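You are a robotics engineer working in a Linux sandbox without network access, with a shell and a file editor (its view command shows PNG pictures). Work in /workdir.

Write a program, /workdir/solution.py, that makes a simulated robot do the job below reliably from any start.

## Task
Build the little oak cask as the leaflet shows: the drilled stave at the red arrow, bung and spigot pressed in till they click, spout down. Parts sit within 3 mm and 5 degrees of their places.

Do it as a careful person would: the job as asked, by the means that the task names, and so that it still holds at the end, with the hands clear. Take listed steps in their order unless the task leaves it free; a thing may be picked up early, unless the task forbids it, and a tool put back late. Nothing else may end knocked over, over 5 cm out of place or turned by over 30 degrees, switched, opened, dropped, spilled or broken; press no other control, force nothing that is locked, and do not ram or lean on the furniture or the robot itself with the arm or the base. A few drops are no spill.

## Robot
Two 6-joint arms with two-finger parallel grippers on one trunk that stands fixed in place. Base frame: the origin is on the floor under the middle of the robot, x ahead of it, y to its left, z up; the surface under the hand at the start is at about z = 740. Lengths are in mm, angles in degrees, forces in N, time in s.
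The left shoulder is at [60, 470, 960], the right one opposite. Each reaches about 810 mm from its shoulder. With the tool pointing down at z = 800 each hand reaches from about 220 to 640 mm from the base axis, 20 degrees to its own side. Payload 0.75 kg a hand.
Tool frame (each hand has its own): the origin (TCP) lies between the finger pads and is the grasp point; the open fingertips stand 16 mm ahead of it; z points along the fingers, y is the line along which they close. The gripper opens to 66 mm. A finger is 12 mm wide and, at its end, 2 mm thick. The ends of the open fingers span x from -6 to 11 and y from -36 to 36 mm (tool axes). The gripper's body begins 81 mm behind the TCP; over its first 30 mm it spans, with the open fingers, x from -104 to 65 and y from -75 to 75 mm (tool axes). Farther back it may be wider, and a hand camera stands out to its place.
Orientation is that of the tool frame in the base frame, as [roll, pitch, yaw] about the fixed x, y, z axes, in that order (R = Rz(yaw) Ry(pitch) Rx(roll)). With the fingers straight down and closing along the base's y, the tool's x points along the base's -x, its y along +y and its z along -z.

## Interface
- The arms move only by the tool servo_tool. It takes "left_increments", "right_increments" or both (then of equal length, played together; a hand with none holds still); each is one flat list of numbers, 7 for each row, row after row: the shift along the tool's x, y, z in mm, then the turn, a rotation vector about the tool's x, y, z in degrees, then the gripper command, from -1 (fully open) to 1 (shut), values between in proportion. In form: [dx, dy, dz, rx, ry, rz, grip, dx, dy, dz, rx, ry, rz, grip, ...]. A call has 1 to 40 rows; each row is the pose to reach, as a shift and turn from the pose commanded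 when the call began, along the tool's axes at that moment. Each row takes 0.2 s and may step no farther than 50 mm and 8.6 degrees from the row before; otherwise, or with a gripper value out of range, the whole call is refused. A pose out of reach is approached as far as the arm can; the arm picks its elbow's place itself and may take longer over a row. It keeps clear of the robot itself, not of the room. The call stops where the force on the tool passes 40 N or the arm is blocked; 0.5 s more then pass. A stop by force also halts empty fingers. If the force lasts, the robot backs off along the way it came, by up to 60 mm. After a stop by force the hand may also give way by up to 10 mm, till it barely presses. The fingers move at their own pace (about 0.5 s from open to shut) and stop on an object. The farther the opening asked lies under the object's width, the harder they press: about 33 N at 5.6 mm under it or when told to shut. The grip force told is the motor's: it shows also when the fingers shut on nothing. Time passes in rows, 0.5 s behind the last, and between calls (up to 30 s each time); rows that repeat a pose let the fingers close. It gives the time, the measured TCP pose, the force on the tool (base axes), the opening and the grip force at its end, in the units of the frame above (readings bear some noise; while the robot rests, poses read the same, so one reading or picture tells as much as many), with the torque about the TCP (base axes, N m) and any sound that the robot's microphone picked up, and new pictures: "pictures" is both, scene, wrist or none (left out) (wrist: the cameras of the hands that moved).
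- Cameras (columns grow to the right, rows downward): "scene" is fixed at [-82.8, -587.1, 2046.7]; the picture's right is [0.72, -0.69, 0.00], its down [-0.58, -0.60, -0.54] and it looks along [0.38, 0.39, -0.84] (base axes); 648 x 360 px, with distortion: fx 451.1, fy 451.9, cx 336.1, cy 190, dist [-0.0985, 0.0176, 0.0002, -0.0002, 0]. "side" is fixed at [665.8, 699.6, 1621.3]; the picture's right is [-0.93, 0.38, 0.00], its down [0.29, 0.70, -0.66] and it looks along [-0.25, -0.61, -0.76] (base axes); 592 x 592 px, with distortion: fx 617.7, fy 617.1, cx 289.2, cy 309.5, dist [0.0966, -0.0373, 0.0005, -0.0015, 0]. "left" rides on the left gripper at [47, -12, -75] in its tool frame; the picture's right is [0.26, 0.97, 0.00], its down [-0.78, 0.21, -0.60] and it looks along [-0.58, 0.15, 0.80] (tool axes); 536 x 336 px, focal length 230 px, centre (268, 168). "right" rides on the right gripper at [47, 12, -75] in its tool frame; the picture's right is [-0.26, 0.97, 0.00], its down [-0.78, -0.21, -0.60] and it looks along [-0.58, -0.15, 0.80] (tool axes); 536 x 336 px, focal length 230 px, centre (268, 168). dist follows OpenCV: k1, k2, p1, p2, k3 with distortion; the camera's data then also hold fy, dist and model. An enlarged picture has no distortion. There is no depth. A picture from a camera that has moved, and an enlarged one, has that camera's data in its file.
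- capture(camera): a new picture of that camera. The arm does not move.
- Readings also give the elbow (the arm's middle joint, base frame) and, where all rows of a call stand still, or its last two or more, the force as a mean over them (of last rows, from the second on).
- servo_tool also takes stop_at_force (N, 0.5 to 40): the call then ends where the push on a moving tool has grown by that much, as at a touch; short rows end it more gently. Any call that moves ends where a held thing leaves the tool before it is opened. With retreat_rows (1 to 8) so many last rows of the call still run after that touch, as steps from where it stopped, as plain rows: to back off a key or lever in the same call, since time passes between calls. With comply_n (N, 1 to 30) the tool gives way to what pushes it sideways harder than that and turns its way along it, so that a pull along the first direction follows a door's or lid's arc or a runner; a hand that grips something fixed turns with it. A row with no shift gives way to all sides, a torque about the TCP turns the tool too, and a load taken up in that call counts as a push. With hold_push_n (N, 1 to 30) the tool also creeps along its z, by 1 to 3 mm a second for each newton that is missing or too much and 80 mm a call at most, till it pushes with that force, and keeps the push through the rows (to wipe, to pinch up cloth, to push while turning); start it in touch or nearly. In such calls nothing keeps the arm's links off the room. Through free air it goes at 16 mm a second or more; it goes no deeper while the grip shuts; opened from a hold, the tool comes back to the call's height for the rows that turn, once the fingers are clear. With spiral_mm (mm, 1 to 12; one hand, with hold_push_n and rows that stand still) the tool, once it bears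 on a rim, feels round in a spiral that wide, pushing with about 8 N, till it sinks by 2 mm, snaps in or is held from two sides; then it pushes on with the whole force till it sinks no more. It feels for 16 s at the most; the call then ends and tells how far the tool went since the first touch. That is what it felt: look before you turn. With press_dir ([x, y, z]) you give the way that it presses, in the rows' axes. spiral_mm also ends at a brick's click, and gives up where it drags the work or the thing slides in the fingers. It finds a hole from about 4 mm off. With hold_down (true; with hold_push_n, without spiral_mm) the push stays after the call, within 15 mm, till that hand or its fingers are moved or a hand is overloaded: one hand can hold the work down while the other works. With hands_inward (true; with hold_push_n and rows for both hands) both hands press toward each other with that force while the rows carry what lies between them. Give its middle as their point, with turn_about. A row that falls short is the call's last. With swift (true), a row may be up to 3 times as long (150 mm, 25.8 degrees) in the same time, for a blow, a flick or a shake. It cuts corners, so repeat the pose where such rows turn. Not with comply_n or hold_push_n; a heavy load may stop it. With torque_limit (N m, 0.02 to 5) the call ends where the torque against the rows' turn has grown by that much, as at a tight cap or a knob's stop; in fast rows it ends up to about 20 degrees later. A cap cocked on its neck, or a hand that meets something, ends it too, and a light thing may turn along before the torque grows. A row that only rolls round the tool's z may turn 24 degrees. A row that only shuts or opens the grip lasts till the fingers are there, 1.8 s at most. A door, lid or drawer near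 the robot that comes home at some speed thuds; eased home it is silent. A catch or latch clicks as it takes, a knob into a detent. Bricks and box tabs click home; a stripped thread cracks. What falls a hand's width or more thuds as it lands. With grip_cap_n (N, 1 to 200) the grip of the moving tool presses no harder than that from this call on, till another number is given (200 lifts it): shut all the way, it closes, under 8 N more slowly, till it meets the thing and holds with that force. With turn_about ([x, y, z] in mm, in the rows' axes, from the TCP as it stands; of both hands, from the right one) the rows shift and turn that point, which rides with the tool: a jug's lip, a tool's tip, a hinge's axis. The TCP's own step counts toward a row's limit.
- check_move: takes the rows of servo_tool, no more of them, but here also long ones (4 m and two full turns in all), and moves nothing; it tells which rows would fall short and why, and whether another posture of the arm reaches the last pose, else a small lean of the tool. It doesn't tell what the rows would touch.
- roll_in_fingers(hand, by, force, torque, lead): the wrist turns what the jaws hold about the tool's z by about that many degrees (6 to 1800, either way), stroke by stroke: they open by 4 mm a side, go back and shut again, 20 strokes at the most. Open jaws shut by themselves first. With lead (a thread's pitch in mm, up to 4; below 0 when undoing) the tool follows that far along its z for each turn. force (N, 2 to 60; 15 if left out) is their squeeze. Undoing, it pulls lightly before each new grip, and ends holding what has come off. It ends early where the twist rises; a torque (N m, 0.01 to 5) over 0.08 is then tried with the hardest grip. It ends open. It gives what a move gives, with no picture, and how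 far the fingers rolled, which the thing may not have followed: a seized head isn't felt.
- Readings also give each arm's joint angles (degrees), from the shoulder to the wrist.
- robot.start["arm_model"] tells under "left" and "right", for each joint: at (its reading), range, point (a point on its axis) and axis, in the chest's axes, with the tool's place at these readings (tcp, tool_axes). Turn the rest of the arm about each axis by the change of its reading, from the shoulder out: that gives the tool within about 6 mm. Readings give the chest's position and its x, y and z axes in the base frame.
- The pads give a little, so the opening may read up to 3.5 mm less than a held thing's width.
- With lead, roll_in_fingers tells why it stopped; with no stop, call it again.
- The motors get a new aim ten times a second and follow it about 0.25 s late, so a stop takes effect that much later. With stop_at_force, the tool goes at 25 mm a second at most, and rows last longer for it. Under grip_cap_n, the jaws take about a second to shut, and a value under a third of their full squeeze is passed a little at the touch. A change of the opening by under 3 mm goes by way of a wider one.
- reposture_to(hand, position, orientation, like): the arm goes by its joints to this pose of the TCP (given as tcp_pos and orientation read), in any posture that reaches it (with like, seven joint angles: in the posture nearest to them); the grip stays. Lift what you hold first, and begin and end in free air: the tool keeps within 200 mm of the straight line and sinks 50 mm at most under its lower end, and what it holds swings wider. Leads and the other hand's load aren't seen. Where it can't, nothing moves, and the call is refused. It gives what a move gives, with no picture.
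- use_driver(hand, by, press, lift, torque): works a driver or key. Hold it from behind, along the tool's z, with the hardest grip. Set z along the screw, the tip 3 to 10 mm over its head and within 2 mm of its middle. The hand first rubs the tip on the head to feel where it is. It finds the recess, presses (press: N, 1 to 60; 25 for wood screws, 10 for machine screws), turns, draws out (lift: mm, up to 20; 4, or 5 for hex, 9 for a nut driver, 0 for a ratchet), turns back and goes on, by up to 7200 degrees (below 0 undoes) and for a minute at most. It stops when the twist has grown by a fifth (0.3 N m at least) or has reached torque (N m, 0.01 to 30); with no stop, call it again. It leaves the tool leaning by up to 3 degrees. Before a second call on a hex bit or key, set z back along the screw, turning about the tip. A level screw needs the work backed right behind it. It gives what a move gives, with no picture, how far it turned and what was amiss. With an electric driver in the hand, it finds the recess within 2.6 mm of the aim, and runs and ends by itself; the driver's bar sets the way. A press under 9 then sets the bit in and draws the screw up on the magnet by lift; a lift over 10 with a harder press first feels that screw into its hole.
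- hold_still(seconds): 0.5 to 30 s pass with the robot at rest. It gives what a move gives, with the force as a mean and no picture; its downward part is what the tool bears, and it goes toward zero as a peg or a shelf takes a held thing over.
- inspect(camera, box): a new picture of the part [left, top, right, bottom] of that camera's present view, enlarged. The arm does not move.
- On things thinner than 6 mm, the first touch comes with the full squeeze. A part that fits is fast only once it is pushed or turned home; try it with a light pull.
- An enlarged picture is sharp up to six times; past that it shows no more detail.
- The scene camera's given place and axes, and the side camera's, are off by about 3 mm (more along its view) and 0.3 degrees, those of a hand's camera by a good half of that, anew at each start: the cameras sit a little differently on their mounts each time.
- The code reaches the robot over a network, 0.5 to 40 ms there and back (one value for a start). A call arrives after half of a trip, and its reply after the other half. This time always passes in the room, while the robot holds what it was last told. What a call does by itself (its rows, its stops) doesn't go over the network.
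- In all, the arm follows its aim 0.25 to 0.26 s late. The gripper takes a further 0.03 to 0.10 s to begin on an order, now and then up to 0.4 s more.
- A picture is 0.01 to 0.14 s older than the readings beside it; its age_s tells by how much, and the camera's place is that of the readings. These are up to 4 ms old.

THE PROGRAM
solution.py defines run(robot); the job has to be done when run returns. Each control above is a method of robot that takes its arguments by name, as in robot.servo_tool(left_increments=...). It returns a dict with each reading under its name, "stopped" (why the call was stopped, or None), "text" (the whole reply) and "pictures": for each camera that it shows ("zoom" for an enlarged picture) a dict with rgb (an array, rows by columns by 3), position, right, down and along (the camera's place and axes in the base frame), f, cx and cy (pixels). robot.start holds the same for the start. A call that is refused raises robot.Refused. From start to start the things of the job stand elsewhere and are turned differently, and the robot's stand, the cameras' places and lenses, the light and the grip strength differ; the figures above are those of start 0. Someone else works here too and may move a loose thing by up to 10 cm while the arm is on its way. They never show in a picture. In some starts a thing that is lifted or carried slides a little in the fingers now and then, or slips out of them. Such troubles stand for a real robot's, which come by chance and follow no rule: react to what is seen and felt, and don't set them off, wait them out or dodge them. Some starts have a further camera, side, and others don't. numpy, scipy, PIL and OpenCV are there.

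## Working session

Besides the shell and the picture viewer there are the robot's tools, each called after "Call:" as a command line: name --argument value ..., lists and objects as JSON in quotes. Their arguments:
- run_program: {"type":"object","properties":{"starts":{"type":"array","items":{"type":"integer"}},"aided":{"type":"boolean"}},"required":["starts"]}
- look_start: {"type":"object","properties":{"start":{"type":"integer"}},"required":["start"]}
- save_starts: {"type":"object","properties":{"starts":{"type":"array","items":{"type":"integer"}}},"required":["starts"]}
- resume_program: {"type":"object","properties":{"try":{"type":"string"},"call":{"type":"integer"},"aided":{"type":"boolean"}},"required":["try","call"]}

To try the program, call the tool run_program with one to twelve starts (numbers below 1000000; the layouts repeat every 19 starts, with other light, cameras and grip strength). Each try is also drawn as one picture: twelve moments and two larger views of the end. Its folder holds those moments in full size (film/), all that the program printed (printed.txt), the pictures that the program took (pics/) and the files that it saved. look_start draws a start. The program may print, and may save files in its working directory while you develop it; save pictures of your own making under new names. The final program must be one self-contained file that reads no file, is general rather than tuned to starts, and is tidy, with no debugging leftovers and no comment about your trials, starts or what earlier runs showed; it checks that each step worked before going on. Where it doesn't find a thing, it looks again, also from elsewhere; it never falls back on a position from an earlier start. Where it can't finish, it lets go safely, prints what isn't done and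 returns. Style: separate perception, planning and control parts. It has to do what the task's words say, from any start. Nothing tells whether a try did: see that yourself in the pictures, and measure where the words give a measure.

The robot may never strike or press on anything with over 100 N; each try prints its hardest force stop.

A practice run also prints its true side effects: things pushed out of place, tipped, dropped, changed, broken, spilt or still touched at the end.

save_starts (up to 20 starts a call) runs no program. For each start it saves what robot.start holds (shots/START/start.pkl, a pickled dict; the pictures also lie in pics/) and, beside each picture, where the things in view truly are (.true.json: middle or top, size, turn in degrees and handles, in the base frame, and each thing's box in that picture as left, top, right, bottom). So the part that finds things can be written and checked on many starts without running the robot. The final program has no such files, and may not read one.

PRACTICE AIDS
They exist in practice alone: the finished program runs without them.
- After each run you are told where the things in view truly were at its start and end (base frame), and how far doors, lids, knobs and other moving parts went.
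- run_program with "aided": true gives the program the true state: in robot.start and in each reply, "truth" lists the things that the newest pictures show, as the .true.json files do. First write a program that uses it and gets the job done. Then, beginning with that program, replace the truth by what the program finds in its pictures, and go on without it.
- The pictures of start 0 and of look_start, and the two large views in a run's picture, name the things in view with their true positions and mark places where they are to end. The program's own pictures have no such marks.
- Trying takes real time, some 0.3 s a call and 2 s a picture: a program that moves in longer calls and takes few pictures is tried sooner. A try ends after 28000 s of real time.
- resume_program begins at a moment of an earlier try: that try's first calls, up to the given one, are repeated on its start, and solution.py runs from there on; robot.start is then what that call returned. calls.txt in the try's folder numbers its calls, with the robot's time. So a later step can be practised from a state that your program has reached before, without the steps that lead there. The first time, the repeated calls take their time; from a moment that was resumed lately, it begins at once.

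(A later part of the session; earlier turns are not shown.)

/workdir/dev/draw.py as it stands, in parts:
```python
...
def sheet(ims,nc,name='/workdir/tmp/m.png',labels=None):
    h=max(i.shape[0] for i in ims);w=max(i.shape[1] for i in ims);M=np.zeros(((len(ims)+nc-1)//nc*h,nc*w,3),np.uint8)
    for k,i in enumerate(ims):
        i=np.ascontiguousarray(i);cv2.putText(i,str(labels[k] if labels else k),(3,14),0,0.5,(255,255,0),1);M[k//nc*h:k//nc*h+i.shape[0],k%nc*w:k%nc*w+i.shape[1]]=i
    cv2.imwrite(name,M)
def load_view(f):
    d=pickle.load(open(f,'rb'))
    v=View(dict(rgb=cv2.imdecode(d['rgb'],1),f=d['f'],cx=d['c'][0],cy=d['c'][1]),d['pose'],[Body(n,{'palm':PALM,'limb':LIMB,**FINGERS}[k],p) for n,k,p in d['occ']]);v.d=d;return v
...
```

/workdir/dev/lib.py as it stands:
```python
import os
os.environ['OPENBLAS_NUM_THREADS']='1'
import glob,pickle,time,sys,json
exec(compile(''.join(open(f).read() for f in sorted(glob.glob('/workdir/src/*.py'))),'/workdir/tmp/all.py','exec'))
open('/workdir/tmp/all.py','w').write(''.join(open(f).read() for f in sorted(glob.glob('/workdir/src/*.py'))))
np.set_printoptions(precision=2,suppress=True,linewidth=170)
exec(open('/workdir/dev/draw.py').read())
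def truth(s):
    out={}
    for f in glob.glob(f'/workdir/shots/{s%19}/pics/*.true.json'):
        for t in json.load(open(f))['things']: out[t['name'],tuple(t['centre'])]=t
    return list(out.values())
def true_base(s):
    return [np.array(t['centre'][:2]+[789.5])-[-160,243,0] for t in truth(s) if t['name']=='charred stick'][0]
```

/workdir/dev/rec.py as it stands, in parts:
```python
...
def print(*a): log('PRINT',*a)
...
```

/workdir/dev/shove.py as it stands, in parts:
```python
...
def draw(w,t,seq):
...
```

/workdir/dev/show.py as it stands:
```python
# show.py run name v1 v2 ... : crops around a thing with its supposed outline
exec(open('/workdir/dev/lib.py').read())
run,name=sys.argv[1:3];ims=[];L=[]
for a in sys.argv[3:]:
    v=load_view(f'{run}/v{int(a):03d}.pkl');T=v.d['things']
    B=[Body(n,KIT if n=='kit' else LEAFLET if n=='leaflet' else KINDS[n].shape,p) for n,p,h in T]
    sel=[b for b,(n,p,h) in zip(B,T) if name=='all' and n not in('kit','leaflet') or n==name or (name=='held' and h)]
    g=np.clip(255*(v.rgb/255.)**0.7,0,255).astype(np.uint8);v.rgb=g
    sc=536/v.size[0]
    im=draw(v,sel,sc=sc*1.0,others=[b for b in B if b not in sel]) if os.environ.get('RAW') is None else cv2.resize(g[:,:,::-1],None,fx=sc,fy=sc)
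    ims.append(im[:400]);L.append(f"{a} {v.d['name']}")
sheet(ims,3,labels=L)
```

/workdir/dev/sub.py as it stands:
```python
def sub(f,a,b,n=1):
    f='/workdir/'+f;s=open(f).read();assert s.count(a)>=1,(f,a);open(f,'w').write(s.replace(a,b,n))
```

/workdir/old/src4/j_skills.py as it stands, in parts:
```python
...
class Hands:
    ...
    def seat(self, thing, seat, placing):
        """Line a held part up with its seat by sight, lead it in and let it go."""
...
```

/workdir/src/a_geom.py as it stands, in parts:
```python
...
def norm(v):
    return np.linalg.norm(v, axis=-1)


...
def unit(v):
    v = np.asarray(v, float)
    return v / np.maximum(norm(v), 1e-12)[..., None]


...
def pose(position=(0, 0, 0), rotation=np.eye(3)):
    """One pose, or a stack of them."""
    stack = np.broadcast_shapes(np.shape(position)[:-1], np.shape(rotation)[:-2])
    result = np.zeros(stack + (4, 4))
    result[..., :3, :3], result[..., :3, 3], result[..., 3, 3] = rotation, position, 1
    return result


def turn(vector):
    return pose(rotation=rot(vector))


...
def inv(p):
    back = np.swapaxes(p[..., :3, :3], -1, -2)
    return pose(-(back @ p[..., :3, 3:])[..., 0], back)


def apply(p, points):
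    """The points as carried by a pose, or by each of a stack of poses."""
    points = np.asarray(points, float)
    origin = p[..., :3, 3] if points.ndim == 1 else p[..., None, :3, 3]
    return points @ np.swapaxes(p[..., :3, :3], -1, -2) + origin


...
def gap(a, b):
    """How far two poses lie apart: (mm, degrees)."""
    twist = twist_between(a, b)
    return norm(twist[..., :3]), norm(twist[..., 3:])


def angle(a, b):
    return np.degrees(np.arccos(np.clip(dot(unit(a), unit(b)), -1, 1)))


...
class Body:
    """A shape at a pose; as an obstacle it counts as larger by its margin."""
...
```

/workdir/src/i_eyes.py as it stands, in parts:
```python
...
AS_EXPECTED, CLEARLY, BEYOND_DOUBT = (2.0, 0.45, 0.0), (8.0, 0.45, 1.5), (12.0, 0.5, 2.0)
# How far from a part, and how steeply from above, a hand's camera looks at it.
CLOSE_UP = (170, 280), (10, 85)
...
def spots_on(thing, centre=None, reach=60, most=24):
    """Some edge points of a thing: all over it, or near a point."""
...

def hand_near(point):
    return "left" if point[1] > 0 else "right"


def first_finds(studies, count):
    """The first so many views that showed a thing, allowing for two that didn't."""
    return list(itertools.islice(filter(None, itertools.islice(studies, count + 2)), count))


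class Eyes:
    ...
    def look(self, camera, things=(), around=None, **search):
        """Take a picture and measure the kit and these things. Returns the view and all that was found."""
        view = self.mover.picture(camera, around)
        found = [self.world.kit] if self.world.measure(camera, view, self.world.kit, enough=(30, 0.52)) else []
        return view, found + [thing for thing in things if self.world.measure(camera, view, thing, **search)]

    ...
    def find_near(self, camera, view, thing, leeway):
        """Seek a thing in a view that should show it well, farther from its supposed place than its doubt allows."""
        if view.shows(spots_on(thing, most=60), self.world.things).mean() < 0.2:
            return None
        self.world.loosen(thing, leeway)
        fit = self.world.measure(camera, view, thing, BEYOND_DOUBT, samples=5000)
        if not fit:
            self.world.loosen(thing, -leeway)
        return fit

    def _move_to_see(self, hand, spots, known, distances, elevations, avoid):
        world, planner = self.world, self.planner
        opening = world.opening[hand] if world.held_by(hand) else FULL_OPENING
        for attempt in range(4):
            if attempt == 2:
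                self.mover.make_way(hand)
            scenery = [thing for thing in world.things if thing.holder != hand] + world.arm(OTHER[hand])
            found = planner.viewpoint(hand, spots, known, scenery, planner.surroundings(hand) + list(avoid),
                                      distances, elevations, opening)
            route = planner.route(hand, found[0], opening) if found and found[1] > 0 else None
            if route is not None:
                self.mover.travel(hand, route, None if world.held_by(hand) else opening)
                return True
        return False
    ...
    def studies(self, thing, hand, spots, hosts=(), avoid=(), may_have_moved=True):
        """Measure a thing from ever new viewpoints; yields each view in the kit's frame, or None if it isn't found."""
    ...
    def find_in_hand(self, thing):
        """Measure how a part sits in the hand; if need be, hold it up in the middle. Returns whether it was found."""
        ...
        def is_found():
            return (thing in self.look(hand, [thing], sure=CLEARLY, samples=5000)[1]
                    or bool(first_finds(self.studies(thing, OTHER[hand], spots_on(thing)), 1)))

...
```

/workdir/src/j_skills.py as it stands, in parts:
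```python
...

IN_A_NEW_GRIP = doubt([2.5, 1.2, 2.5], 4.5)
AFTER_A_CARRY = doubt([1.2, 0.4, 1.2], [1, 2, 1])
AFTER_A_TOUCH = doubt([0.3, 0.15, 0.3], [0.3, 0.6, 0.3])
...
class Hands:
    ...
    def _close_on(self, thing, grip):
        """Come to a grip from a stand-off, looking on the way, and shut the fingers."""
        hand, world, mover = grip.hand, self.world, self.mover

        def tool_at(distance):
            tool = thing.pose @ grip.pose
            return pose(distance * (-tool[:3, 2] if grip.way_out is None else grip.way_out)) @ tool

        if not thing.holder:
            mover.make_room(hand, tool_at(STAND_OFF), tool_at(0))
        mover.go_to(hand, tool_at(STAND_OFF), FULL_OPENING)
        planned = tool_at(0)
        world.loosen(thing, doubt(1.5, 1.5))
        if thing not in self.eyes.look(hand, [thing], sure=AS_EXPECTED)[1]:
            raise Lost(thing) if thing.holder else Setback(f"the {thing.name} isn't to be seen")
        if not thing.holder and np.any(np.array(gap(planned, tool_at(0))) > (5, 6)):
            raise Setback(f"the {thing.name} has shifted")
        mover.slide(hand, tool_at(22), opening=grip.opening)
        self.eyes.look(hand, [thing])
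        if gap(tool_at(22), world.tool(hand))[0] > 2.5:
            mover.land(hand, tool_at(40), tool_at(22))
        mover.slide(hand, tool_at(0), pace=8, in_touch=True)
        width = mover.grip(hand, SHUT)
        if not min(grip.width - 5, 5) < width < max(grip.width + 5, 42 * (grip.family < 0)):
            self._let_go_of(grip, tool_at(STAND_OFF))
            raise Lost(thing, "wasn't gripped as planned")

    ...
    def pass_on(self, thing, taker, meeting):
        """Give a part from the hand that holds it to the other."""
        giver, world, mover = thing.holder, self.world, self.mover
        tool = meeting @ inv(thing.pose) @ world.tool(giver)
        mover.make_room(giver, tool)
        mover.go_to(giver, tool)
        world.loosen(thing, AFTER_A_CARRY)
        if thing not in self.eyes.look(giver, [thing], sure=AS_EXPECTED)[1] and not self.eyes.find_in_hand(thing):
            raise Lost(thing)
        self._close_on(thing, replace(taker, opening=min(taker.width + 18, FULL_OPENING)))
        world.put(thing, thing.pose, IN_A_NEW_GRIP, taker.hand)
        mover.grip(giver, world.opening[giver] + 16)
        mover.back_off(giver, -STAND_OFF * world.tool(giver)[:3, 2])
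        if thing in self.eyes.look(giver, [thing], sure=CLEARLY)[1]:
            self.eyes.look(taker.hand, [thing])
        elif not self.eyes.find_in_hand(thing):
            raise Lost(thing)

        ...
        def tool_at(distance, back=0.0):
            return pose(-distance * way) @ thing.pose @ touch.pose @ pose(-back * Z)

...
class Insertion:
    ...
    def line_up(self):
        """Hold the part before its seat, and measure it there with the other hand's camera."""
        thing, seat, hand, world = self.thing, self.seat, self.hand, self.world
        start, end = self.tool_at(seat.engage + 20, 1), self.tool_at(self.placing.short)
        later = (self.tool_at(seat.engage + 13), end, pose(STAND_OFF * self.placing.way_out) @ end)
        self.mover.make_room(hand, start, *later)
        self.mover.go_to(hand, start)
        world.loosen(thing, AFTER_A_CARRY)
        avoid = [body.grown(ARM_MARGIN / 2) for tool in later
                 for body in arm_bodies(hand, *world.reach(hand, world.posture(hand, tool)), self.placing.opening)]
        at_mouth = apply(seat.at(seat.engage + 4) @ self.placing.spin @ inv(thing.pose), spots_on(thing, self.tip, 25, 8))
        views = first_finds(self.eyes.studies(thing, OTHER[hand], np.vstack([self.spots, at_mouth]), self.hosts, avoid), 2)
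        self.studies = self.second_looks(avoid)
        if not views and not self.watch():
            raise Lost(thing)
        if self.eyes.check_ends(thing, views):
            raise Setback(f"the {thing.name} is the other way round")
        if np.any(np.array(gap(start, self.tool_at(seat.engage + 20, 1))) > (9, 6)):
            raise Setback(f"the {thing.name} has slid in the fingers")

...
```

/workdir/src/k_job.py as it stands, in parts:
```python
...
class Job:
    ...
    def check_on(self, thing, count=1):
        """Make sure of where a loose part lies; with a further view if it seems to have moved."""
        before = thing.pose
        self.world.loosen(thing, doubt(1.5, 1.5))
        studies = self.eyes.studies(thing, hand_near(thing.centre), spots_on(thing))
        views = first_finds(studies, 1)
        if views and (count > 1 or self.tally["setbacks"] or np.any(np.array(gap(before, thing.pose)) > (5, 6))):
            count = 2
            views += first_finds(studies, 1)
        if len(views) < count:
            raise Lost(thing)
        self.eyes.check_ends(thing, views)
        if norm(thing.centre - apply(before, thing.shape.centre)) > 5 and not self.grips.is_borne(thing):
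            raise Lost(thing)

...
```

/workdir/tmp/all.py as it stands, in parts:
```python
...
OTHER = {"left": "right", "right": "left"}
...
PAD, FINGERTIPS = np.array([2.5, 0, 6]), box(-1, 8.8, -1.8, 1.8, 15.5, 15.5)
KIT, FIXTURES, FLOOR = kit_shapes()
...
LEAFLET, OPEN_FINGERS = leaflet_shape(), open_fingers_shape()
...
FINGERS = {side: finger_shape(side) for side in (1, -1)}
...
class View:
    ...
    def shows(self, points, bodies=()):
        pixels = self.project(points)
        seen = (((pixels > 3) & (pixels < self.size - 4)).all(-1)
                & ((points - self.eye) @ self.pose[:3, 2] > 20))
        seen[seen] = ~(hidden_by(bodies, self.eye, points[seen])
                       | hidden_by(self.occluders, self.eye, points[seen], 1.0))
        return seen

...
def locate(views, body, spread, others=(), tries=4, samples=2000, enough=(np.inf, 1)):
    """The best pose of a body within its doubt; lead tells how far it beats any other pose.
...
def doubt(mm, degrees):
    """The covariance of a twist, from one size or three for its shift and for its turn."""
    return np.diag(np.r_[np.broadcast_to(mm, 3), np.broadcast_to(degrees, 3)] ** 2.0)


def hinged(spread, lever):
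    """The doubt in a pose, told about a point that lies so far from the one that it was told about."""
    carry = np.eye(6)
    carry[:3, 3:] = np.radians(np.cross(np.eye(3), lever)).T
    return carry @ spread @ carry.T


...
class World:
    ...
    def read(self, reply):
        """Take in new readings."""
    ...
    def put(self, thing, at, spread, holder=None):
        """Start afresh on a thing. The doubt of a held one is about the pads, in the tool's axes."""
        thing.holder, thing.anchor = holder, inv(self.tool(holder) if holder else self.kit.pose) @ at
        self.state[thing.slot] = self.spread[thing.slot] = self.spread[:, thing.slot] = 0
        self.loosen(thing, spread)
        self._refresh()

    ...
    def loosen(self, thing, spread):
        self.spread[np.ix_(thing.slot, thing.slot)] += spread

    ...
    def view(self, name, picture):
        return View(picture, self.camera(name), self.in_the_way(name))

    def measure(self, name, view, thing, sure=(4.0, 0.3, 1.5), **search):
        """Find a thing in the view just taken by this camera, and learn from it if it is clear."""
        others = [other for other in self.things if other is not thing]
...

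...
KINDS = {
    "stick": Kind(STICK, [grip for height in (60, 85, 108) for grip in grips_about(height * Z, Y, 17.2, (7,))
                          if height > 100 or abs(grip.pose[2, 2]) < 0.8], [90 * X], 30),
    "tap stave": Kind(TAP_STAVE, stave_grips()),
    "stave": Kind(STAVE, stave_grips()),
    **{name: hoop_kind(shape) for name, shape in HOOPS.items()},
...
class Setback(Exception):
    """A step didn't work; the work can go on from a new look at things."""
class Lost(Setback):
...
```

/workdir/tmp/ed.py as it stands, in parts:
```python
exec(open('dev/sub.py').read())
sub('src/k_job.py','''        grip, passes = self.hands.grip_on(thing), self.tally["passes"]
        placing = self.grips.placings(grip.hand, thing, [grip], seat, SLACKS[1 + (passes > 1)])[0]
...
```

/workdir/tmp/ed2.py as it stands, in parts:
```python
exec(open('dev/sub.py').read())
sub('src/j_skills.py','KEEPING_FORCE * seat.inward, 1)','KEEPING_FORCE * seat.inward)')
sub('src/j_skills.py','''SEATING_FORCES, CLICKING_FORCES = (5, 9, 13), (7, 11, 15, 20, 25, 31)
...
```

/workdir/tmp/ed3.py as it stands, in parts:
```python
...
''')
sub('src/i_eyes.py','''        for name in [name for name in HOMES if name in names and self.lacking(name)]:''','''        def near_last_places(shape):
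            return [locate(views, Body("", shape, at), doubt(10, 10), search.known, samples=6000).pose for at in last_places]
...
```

```bash
cd /workdir; p(){ awk -v a=$2 -v b=$3 '$1>=a && $1<=b' runs/024_start$1/log.txt | grep -vE " v[0-9]+ " | cut -c1-190; }; grep -n "== CK stave S(-144)" runs/024_start71/log.txt | head -1; p 71 660 830 | grep -vE "lean|miss|pre " | head -90
```

```text
656: 710 1502.3   339  == CK stave S(-144) seated 10
 663 1421.2   326   grip left 0.0 -> 32.8 F [-2.5, 2.0, 1.6]
 664 1422.9   326   grip right 29.7 -> 29.6 F [-0.5, -5.2, 1.9]
 667 1425.3   326  == CK stave S(144) seated 9
 667 1425.3   327  pass_on stave@[-126.  183.  111.] G(right,w9,o66,c2.7,f535,p[ -2.   0. 142.],y[1. 0. 0.],z[ 0.   -0.71 -0.71]) .
 676 1449.2   328   grip right 0.0 -> 8.1 F [-3.8, -8.3, 3.6]
 677 1450.6   328   grip left 48.8 -> 48.9 F [0.9, 0.7, 0.3]
 680 1453.2   329  == CK stave S(144) seated 9
 680 1453.2   329  insertion stave@[-107.  181.  109.] S(144) P(c1.0,s0,o22) G(right,w10,o66,c0.0,f-1,p[ -2.  -1. 143.],y[ 0.99  0.11 -0.06],z[ 0.04 -0.71 -0.7 ])
 688 1477.8   333  PRINT Setback: the stave has slid in the fingers.
 688 1477.8   333  == CK stave S(144) seated 9
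 688 1477.8   333  insertion stave@[-50.  36. 102.] S(144) P(c1.6,s4,o22) G(right,w10,o66,c0.0,f-1,p[ -3.  -1. 141.],y[ 1.   -0.01 -0.02],z[-0.02 -0.7  -0.71])
 695 1490.4   335  hover .
 703 1496.9   337  ease_home
 705 1500.0   337  grip right 21.7 -> 22.1 F [0.1, -1.2, -0.4]
 706 1502.3   337  == CK stave S(144) seated 9
 706 1502.3   337  examine S(144)
 710 1502.3   339  == CK stave S(-144) seated 10
 710 1502.3   344  check_on stave@[-30. 167. -33.]
 713 1513.4   382  take stave@[-31. 168. -32.] G(left,w38,o62,c6.1,f-1,p[-4. -0.  7.],y[-0.05  0.96 -0.28],z[ 0.95 -0.04 -0.31])
 719 1550.9   382   grip left 0.0 -> 34.8 F [-2.6, 3.0, 2.6]
 720 1552.6   382   STOPPED servo_tool stopped in row 6 (left hand): the held thing left the tool; the commanded pose is now the measured one
 720 1552.6   382   TEXT stopped in row 6 (left hand): the held thing left the tool; the commanded pose is now the measured one
 720 1552.6   382  PRINT Setback: the stave has slipped out.
 720 1552.6   382  recover stave@[-30. 169. -14.]
 720 1552.6   382   forget stave@[-30. 169. -14.]
 720 1552.6   382   take_stock . . 5 .
 736 1587.8   390    add stave@[-32. 168. -33.]
 736 1587.8   390  == CK stave S(-144) seated 10
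 736 1587.8   395  check_on stave@[-32. 168. -33.]
 742 1607.4   442  PRINT Setback: the stave can be neither gripped nor pushed.
 742 1607.4   442  == CK stave S(-144) seated 10
 742 1607.4   447  check_on stave@[-32. 168. -33.]
 748 1642.8   494  PRINT Setback: the stave can be neither gripped nor pushed.
 748 1642.8   494  == CK stave S(-144) seated 10
 748 1642.8   499  check_on stave@[-32. 168. -34.]
 754 1677.4   545  PRINT Setback: the stave can be neither gripped nor pushed.
 754 1677.4   545  == CK stave S(-144) seated 10
 754 1677.4   550  check_on stave@[-32. 168. -33.]
 760 1713.2   598  shove stave@[-33. 168. -33.] T(left,p[ 5. 21. -8.],s[ -0. -26.  50.],z[ 0.96  0.08 -0.26])
 763 1753.4   599   grip left 0.0 -> 0.0 F [0.8, -1.2, 2.1]
 768 1762.2   599  check_on stave@[-33. 169. -33.] 2
 774 1772.9   601  == CK stave S(-144) seated 10
 774 1772.9   607  check_on stave@[-31. 175. -32.]
 780 1785.7   652  PRINT Setback: the stave can be neither gripped nor pushed.
 780 1785.7   652  == CK stave S(-144) seated 10
 780 1785.7   658  check_on stave@[-31. 175. -33.]
 786 1822.7   701  PRINT Setback: the stave can be neither gripped nor pushed.
 786 1822.7   701  == CK stave S(-144) seated 10
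 786 1822.7   706  check_on stave@[-31. 174. -33.]
 792 1859.1   748  PRINT Setback: the stave can be neither gripped nor pushed.
 792 1859.1   748  == CK stave S(-144) seated 10
 792 1859.1   752  check_on stave@[-32. 174. -33.]
 798 1893.5   802  PRINT Setback: the stave can be neither gripped nor pushed.
 798 1893.5   802  == CK stave S(-144) seated 10
 798 1893.5   807  check_on stave@[-31. 174. -33.]
 804 1934.7   860  PRINT Setback: the stave can be neither gripped nor pushed.
 804 1934.7   860  == CK stave S(-144) seated 10
 804 1934.7   865  check_on stave@[-31. 174. -33.]
 810 1972.6   908  PRINT Setback: the stave can be neither gripped nor pushed.
 810 1972.6   908  == CK stave S(-144) seated 10
 810 1972.6   912  check_on stave@[-32. 174. -33.]
 817 2021.3   953  PRINT Setback: the stave can be neither gripped nor pushed.
 817 2021.3   953  == CK stave S(-144) seated 10
 817 2021.3   958  check_on stave@[-31. 174. -33.]
 823 2059.4   997  PRINT Setback: the stave can be neither gripped nor pushed.
 823 2059.4   997  == CK stave S(-144) seated 10
 823 2059.4  1002  check_on stave@[-31. 174. -33.]
 829 2097.7  1048  PRINT Setback: the stave can be neither gripped nor pushed.
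 830 2132.0  1048  END 313 MB 5889 s {'capture': (213, 376), 'reposture_to': (3, 4), 'servo_tool': (426, 3790), 'inspect': (188, 402)} 2 2 {'OPENBLAS_NUM_THREADS': '1', 'OMP_NUM_THREADS': '1
```

```bash
cd /workdir; cat > tmp/e1.py <<'EOF'
exec(open('dev/sub.py').read())
sub('src/i_eyes.py','''def hand_near(point):''','''def ways_to_hang(thing, tool, opening):
    """Poses that a held part can slip into: swung about the line between the pads; a stave, also flat against them."""
    pads, closing = pose(apply(tool, PAD)), tool[:3, 1]
    starts = [thing.pose]
    if "stave" in thing.name:
        across = thing.pose[:3, int(opening > 22)]
        flats = [pads @ turn(angle(side, closing) * unit(np.cross(side, closing))) @ inv(pads) @ thing.pose
                 for side in (across, -across) if angle(side, closing) < 110]
        flats = [pose(closing * ((pads - flat)[:3, 3] @ closing)) @ flat for flat in flats]
        starts = flats + starts * int(10 < angle(across, closing) < 170)
    return [pads @ turn(swing * closing) @ inv(pads) @ start for start in starts for swing in range(-110, 111, 10)]


def hand_near(point):''')
sub('src/i_eyes.py','''        """Seek a thing in a view that should show it well, farther from its supposed place than its doubt allows."""
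        if view.shows(spots_on(thing, most=60), self.world.things).mean() < 0.2:
            return None
        self.world.loosen(thing, leeway)
        fit = self.world.measure(camera, view, thing, BEYOND_DOUBT, samples=5000)
        if not fit:
            self.world.loosen(thing, -leeway)
        return fit
''','''        """Seek a thing in a view that should show it well, farther from its supposed place than its doubt allows."""
        if view.shows(spots_on(thing, most=60), self.world.things).mean() < 0.2:
            return None
        self.world.loosen(thing, leeway)
        fit = self.world.measure(camera, view, thing, BEYOND_DOUBT, samples=5000)
        if not fit:
            self.world.loosen(thing, -leeway)
        return fit or (thing.holder and self.find_swung(camera, view, thing))

    def find_swung(self, camera, view, thing):
        """Seek a held part wherever it can have slipped to between the pads."""
        world, tool, fits = self.world, self.world.tool(thing.holder), []
        others = [other for other in world.things if other is not thing]
        for at in ways_to_hang(thing, tool, world.opening[thing.holder]):
            spread = hinged(doubt(4, 4), apply(at, thing.shape.centre) - apply(tool, PAD))
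            fits.append(locate([view], Body("", thing.shape, at), spread, others, 2, 500))
        best = max(fits, key=lambda fit: fit.score)
        if best.score < 22 or best.share < 0.52:
            return None
        world.put(thing, best.pose, IN_A_NEW_GRIP, thing.holder)
        return world.measure(camera, view, thing, CLEARLY)
''')
sub('src/j_skills.py','''IN_A_NEW_GRIP = doubt([2.5, 1.2, 2.5], 4.5)
''','')
sub('src/i_eyes.py','''# How far from a part, and how steeply''','''IN_A_NEW_GRIP = doubt([2.5, 1.2, 2.5], 4.5)
# How far from a part, and how steeply''')
EOF
python tmp/e1.py; sed -n 85,100p src/a_geom.py
cat > dev/swung.py <<'EOF'
# swung.py run:v:hand:opening ... 
exec(open('/workdir/dev/lib.py').read())
ims=[];L=[]
for a in sys.argv[1:]:
    run,k=a.split(':');v=load_view(f'runs/{run}/v{int(k):03d}.pkl');T=v.d['things']
    B=[Body(n,KIT if n=='kit' else LEAFLET if n=='leaflet' else KINDS[n].shape,p) for n,p,h in T]
    th,hand=[(b,h) for b,(n,p,h) in zip(B,T) if h][0];others=[b for b in B if b is not th]
    f=[b.pose for b in v.occluders if b.name==hand and b.shape in FINGERS.values()]
    tool=f[0].copy();tool[:3,3]=(f[0]+f[1])[:3,3]/2;op=norm((f[0]-f[1])[:3,3])
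    t0=time.time();fits=[];H=ways_to_hang(th,tool,op)
    for at in H:
        fits.append(locate([v],Body('',th.shape,at),hinged(doubt(4,4),apply(at,th.shape.centre)-apply(tool,PAD)),others,2,500))
    o=np.argsort([-f.score for f in fits]);b=fits[o[0]]
    rest=[fits[i] for i in o if gap(fits[i].pose,b.pose)[1]>8][0]
    print(a,v.d['name'],hand,'op %.1f'%op,len(H),'%.1fs'%(time.time()-t0),'best %.0f/%.2f'%(b.score,b.share),'moved',np.array(gap(th.pose,b.pose)),'next %.0f/%.2f'%(rest.score,rest.share))
    v.rgb=np.clip(255*(v.rgb/255.)**0.7,0,255).astype(np.uint8)
    ims.append(draw(v,[Body('',th.shape,b.pose)],sc=400/v.size[0],others=others)[:260]);L.append(a[-6:])
sheet(ims,4,labels=L)
EOF
A=024_start51; B=024_start50; timeout 550 python -u dev/swung.py $A:209 $A:210 $A:216 $A:231 $A:233 $A:240 $A:509 $A:511 $A:515 $A:518 $B:446 $B:447 $B:171 $B:172 $B:176 $B:179
```

```text
def gap(a, b):
    """How far two poses lie apart: (mm, degrees)."""
    twist = twist_between(a, b)
    return norm(twist[..., :3]), norm(twist[..., 3:])


def angle(a, b):
    return np.degrees(np.arccos(np.clip(dot(unit(a), unit(b)), -1, 1)))


def heading(degrees):
    radians = np.radians(degrees)
    return np.stack([np.cos(radians), np.sin(radians), 0 * radians], -1)


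def azimuth(v):
024_start51:209 left left op 31.2 23 1.6s best 25/0.65 moved [30.72 11.79] next 19/0.48
024_start51:210 right left op 31.2 23 1.6s best 70/0.76 moved [31.95 12.17] next 35/0.55
024_start51:216 right left op 31.2 23 1.4s best 69/0.71 moved [23.23  9.3 ] next 34/0.55
024_start51:231 left left op 16.2 23 1.6s best 13/0.51 moved [24.2  92.04] next 9/0.39
024_start51:233 right left op 16.2 23 1.8s best 32/0.58 moved [18.87 94.47] next 23/0.42
024_start51:240 right left op 15.4 23 1.6s best 73/0.77 moved [21.11 98.74] next 64/0.77
024_start51:509 left left op 13.2 69 4.3s best 30/0.66 moved [32.   91.63] next 16/0.47
024_start51:511 right left op 13.2 69 4.5s best 24/0.57 moved [33.55 93.09] next 5/0.35
024_start51:515 right left op 13.2 69 4.9s best 59/0.58 moved [32.27 91.59] next 34/0.45
024_start51:518 right left op 13.2 69 4.7s best 71/0.79 moved [36.08 90.1 ] next 25/0.52
024_start50:446 left left op 34.6 46 3.2s best 38/0.56 moved [ 6.19 37.29] next 10/0.40
024_start50:447 right left op 34.6 46 1.9s best 38/0.81 moved [ 3.17 37.33] next 35/0.78
024_start50:171 right right op 15.1 46 2.6s best 22/0.43 moved [ 6.19 59.83] next 13/0.40
024_start50:172 left right op 15.1 46 2.9s best 47/0.60 moved [10.17 65.06] next 20/0.40
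024_start50:176 left right op 15.1 46 2.9s best 113/0.78 moved [13.43 61.78] next 24/0.39
024_start50:179 left right op 15.1 46 2.5s best 20/0.62 moved [10.19 64.79] next -0/0.28
```

View /workdir/tmp/m.png

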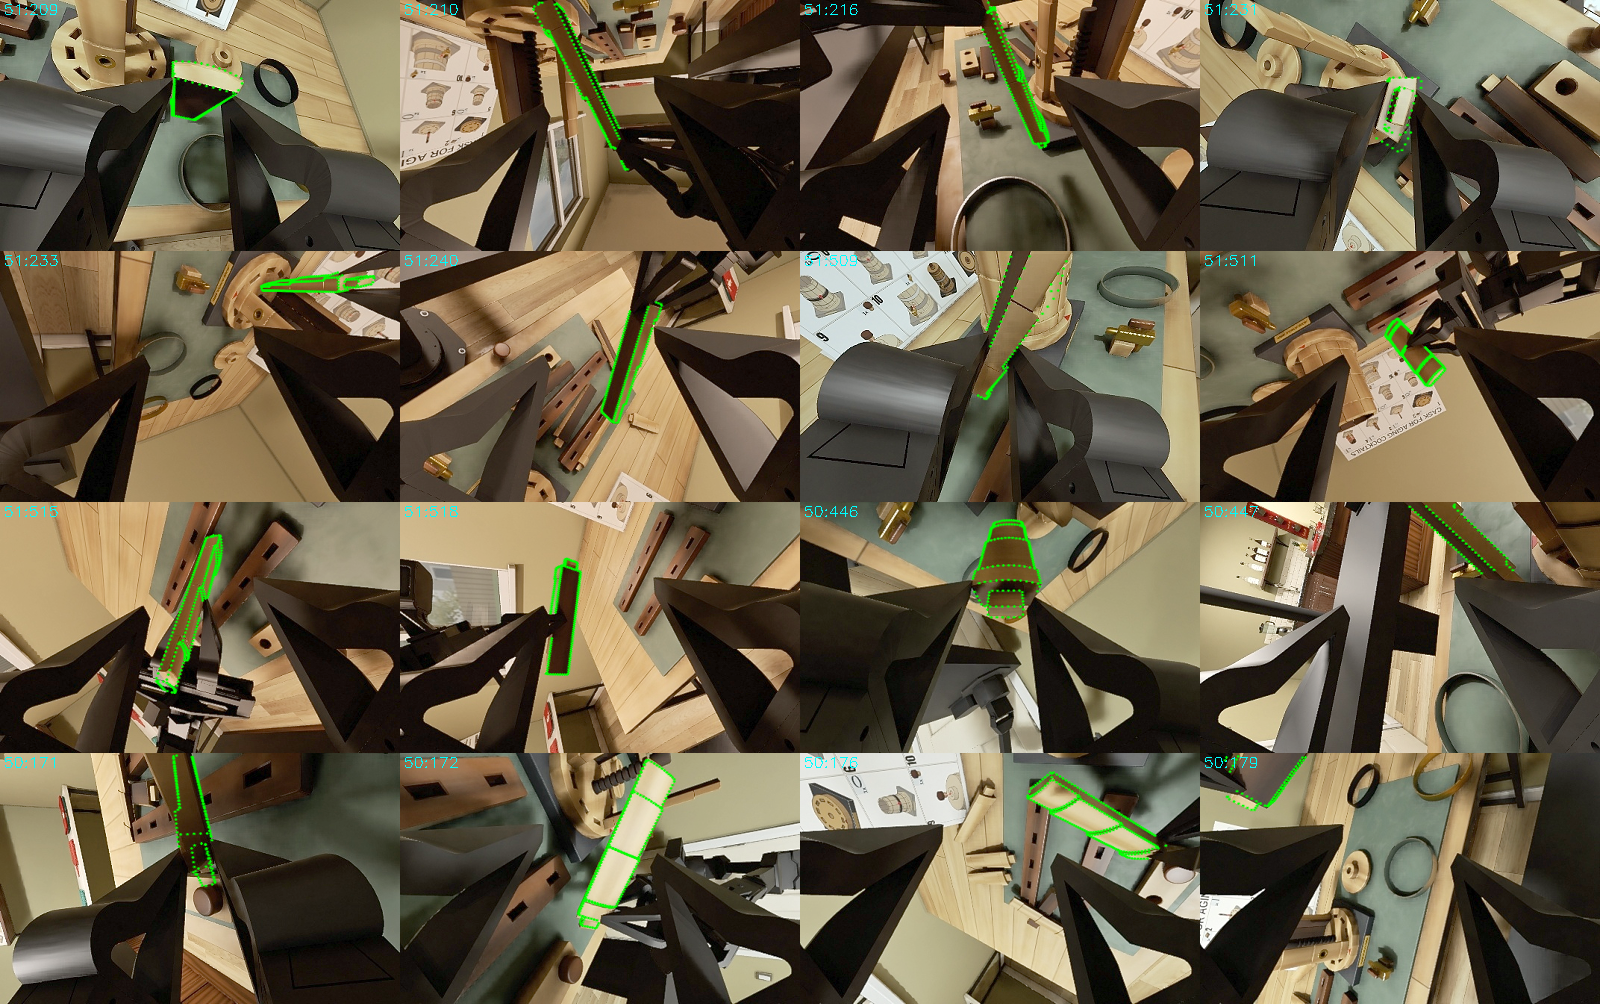

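```bash
cd /workdir; cat > tmp/e2.py <<'EOF'
exec(open('dev/sub.py').read())
sub('src/i_eyes.py','''        best = max(fits, key=lambda fit: fit.score)
        if best.score < 22 or best.share < 0.52:
            return None
        world.put(thing, best.pose, IN_A_NEW_GRIP, thing.holder)
        return world.measure(camera, view, thing, CLEARLY)
''','''        best = max(fits, key=lambda fit: fit.score)
        if best.score < PLAIN_SCORE or best.share < 0.52:
            return None
        world.put(thing, best.pose, IN_A_NEW_GRIP, thing.holder)
        return world.measure(camera, view, thing, AS_EXPECTED) or best

    def glance(self, hand, thing, sure, **search):
        """Measure a held part from where a hand is; unless it shows plainly, allow that it has swung."""
        view = self.look(hand)[0]
        fit = self.world.measure(hand, view, thing, sure, **search)
        is_plain = fit and (fit.score > PLAIN_SCORE or "stave" not in thing.name)
        return fit if is_plain else self.find_swung(hand, view, thing) or fit
''')
sub('src/i_eyes.py','''IN_A_NEW_GRIP = doubt''','''PLAIN_SCORE = 22
IN_A_NEW_GRIP = doubt''')
sub('src/i_eyes.py','''            return (thing in self.look(hand, [thing], sure=CLEARLY, samples=5000)[1]
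                    or bool(first_finds(self.studies(thing, OTHER[hand], spots_on(thing)), 1)))''','''            return bool(self.glance(hand, thing, CLEARLY, samples=5000)
                        or first_finds(self.studies(thing, OTHER[hand], spots_on(thing)), 1))''')
sub('src/j_skills.py','''        if thing not in self.eyes.look(hand, [thing], sure=AS_EXPECTED)[1]:
            raise Lost(thing) if thing.holder else Setback(f"the {thing.name} isn't to be seen")
        if not thing.holder and np.any(np.array(gap(planned, tool_at(0))) > (5, 6)):
            raise Setback(f"the {thing.name} has shifted")
''','''        if thing.holder and not self.eyes.glance(hand, thing, AS_EXPECTED):
            raise Lost(thing)
        if not thing.holder and thing not in self.eyes.look(hand, [thing], sure=AS_EXPECTED)[1]:
            raise Setback(f"the {thing.name} isn't to be seen")
        if lie_apart(planned, tool_at(0), *((15, 12) if thing.holder else (5, 6))):
            raise Setback(f"the {thing.name} has shifted")
''')
sub('src/j_skills.py','''        if thing not in self.eyes.look(giver, [thing], sure=AS_EXPECTED)[1] and not self.eyes.find_in_hand(thing):
            raise Lost(thing)
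''','''        if not self.eyes.glance(giver, thing, AS_EXPECTED) and not self.eyes.find_in_hand(thing):
            raise Lost(thing)
        if lie_apart(meeting @ taker.pose, thing.pose @ taker.pose, 25, 14):
            raise Setback(f"the {thing.name} has slid in the fingers")
''')
sub('src/j_skills.py','''        if np.any(np.array(gap(start, self.tool_at(seat.engage + 20, 1))) > (9, 6)):''','''        if lie_apart(start, self.tool_at(seat.engage + 20, 1), 9, 6):''')
sub('src/k_job.py','''np.any(np.array(gap(before, thing.pose)) > (5, 6)))''','''lie_apart(before, thing.pose, 5, 6))''')
sub('src/a_geom.py','''def angle(a, b):''','''def lie_apart(a, b, mm, degrees):
    return bool(np.any(np.array(gap(a, b)) > (mm, degrees)))


def angle(a, b):''')
EOF
python tmp/e2.py; grep -n "gap(" src/*.py | cut -c1-160; grep -n "^def \|^class \|    def " src/g2_grips.py
```

```text
src/a_geom.py:85:def gap(a, b):
src/a_geom.py:92:    return bool(np.any(np.array(gap(a, b)) > (mm, degrees)))
src/g1_plan.py:85:            mm, degrees = gap(a, b)
src/h_control.py:109:        mm, degrees = gap(tools[:-1], tools[1:])
src/j_skills.py:43:        if gap(tool_at(22), world.tool(hand))[0] > 2.5:
src/j_skills.py:143:                if gap(goal, world.tool(hand))[0] > 9:
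16:class Grip:
27:def grips_about(contact, closing, width, depths=(10,), cost=0.0):
35:def stave_radius(height):
40:def stave_grips():
55:def slanted_stave_grips(edgewise, count=50000):
87:class Kind:
90:    def __init__(self, shape, grips, rests=(), spin_step=360):
97:    def grips(self):
105:    def all_grips(self):
109:    def first_grips(self):
119:def hoop_kind(shape):
146:class Seat:
170:    def host(self):
174:    def is_filled(self):
178:    def inward(self):
182:    def at(self, height, aside=0.0):
185:    def miss(self, at):
193:    def is_home(self, at, leeway=0.0):
199:class Placing:
208:def strain(joints, slack=0.0):
215:def cheapest_first(costs, size, most):
221:class GripPlanner:
222:    def __init__(self, planner):
228:    def strain_at(self, hand, *tool_poses, slack=0.0):
237:    def _open_hand(self, hand, tools, widths, thing, obstacles, margins, slack=0.0):
267:    def is_pinned(self, thing):
273:    def is_borne(self, thing):
279:    def stands_in_a_hole(self, thing):
282:    def ways_to_take(self, thing, lasts, shunned=(), most=2400):
305:    def placings(self, hand, thing, grips, seat, slack=0.0, most=120):
335:    def ways_to_seat(self, thing, seat):
345:    def _meeting_strain(self, shape, grip):
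351:    def _room_between(giver, takers):
358:    def meeting(self, thing, giver, taker, strains):
378:    def _passes(self, thing, givers, takers):
382:        def strains_of(grip):
396:    def chain(self, thing, firsts, lasts):
414:    def _middles(self, thing, lasts):
426:    def _best_pass(self, thing, givers, takers):
436:def varied(grips, most):
455:class Touch:
464:def shoved(thing, points, shifts, steps=5):
476:def pressing_points(thing, seat):
486:class TouchPlanner:
487:    def __init__(self, grips):
490:    def touch(self, thing, points, way, shifts, costs=0.0, spare=0.0, count=4000):
520:    def _shoves(self, thing, count):
534:    def _share_off_mat(self, thing, poses, by=0.0):
539:    def _hindrance(self, thing, poses):
547:    def _overreach(thing, poses):
557:    def awkwardness(self, thing, poses):
565:    def shove(self, thing, least_gain, count=1200):
582:    def resting_place(self, thing, count=20000):
```

```bash
cd /workdir; timeout 200 python -u dev/show.py runs/024_start71 all 341 343 345 346 347 372 | tail -1; grep -E " v3(4[0-9]|7[0-4]) " runs/024_start71/log.txt | cut -c1-120
```

```text
 731 1573.0   383    v340 left f230 | kit 304/0.63/304 d0.7,0.1
 733 1581.8   384    v341 left f230 | kit 331/0.73/331 d1.8,0.3
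 735 1587.8   384    v342 scene f1054 | kit 675/0.69/675 d0.2,0.0
 736 1587.8   390  v343 side f2596 | kit 618/0.73/618 d0.1,0.0
 738 1604.5   395   v344 left f230 | kit 346/0.73/346 d0.7,0.1 | stave 70/0.60/71 d0.5,0.3
 739 1604.5   395   v345 left f684 | kit 74/0.80/74 d0.2,0.1 | stave 101/0.77/102 d0.3,0.8
 741 1607.4   396   v346 left f230 | kit 273/0.65/273 d0.8,0.1 | stave 85/0.70/85 d0.7,0.2
 742 1607.4   442  v347 left f563 | kit 89/0.79/89 d0.2,0.0 | stave 95/0.73/95 d0.4,0.3
 744 1639.2   448   v348 left f230 | kit 250/0.77/250 d0.8,0.1 | stave 98/0.73/98 d0.2,0.4
 745 1639.2   448   v349 left f415 | kit 132/0.79/132 d0.1,0.0 | stave 118/0.75/118 d0.1,0.4
 782 1817.7   659   v370 left f230 | kit 324/0.74/324 d0.5,0.2 | stave 84/0.73/83 d0.3,0.5
 783 1817.7   659   v371 left f396 | kit 150/0.79/150 d0.0,0.0 | stave 89/0.71/88 d0.2,0.4
 785 1822.7   659   v372 left f230 | kit 292/0.73/292 d0.8,0.1 | stave 84/0.62/84 d0.2,0.1
 786 1822.7   701  v373 left f515 | kit 163/0.76/163 d0.2,0.0 | stave 112/0.68/113 d0.3,0.5
 788 1854.9   706   v374 left f230 | kit 281/0.66/281 d1.0,0.1 | stave 63/0.58/26 d1.6,4.0
```

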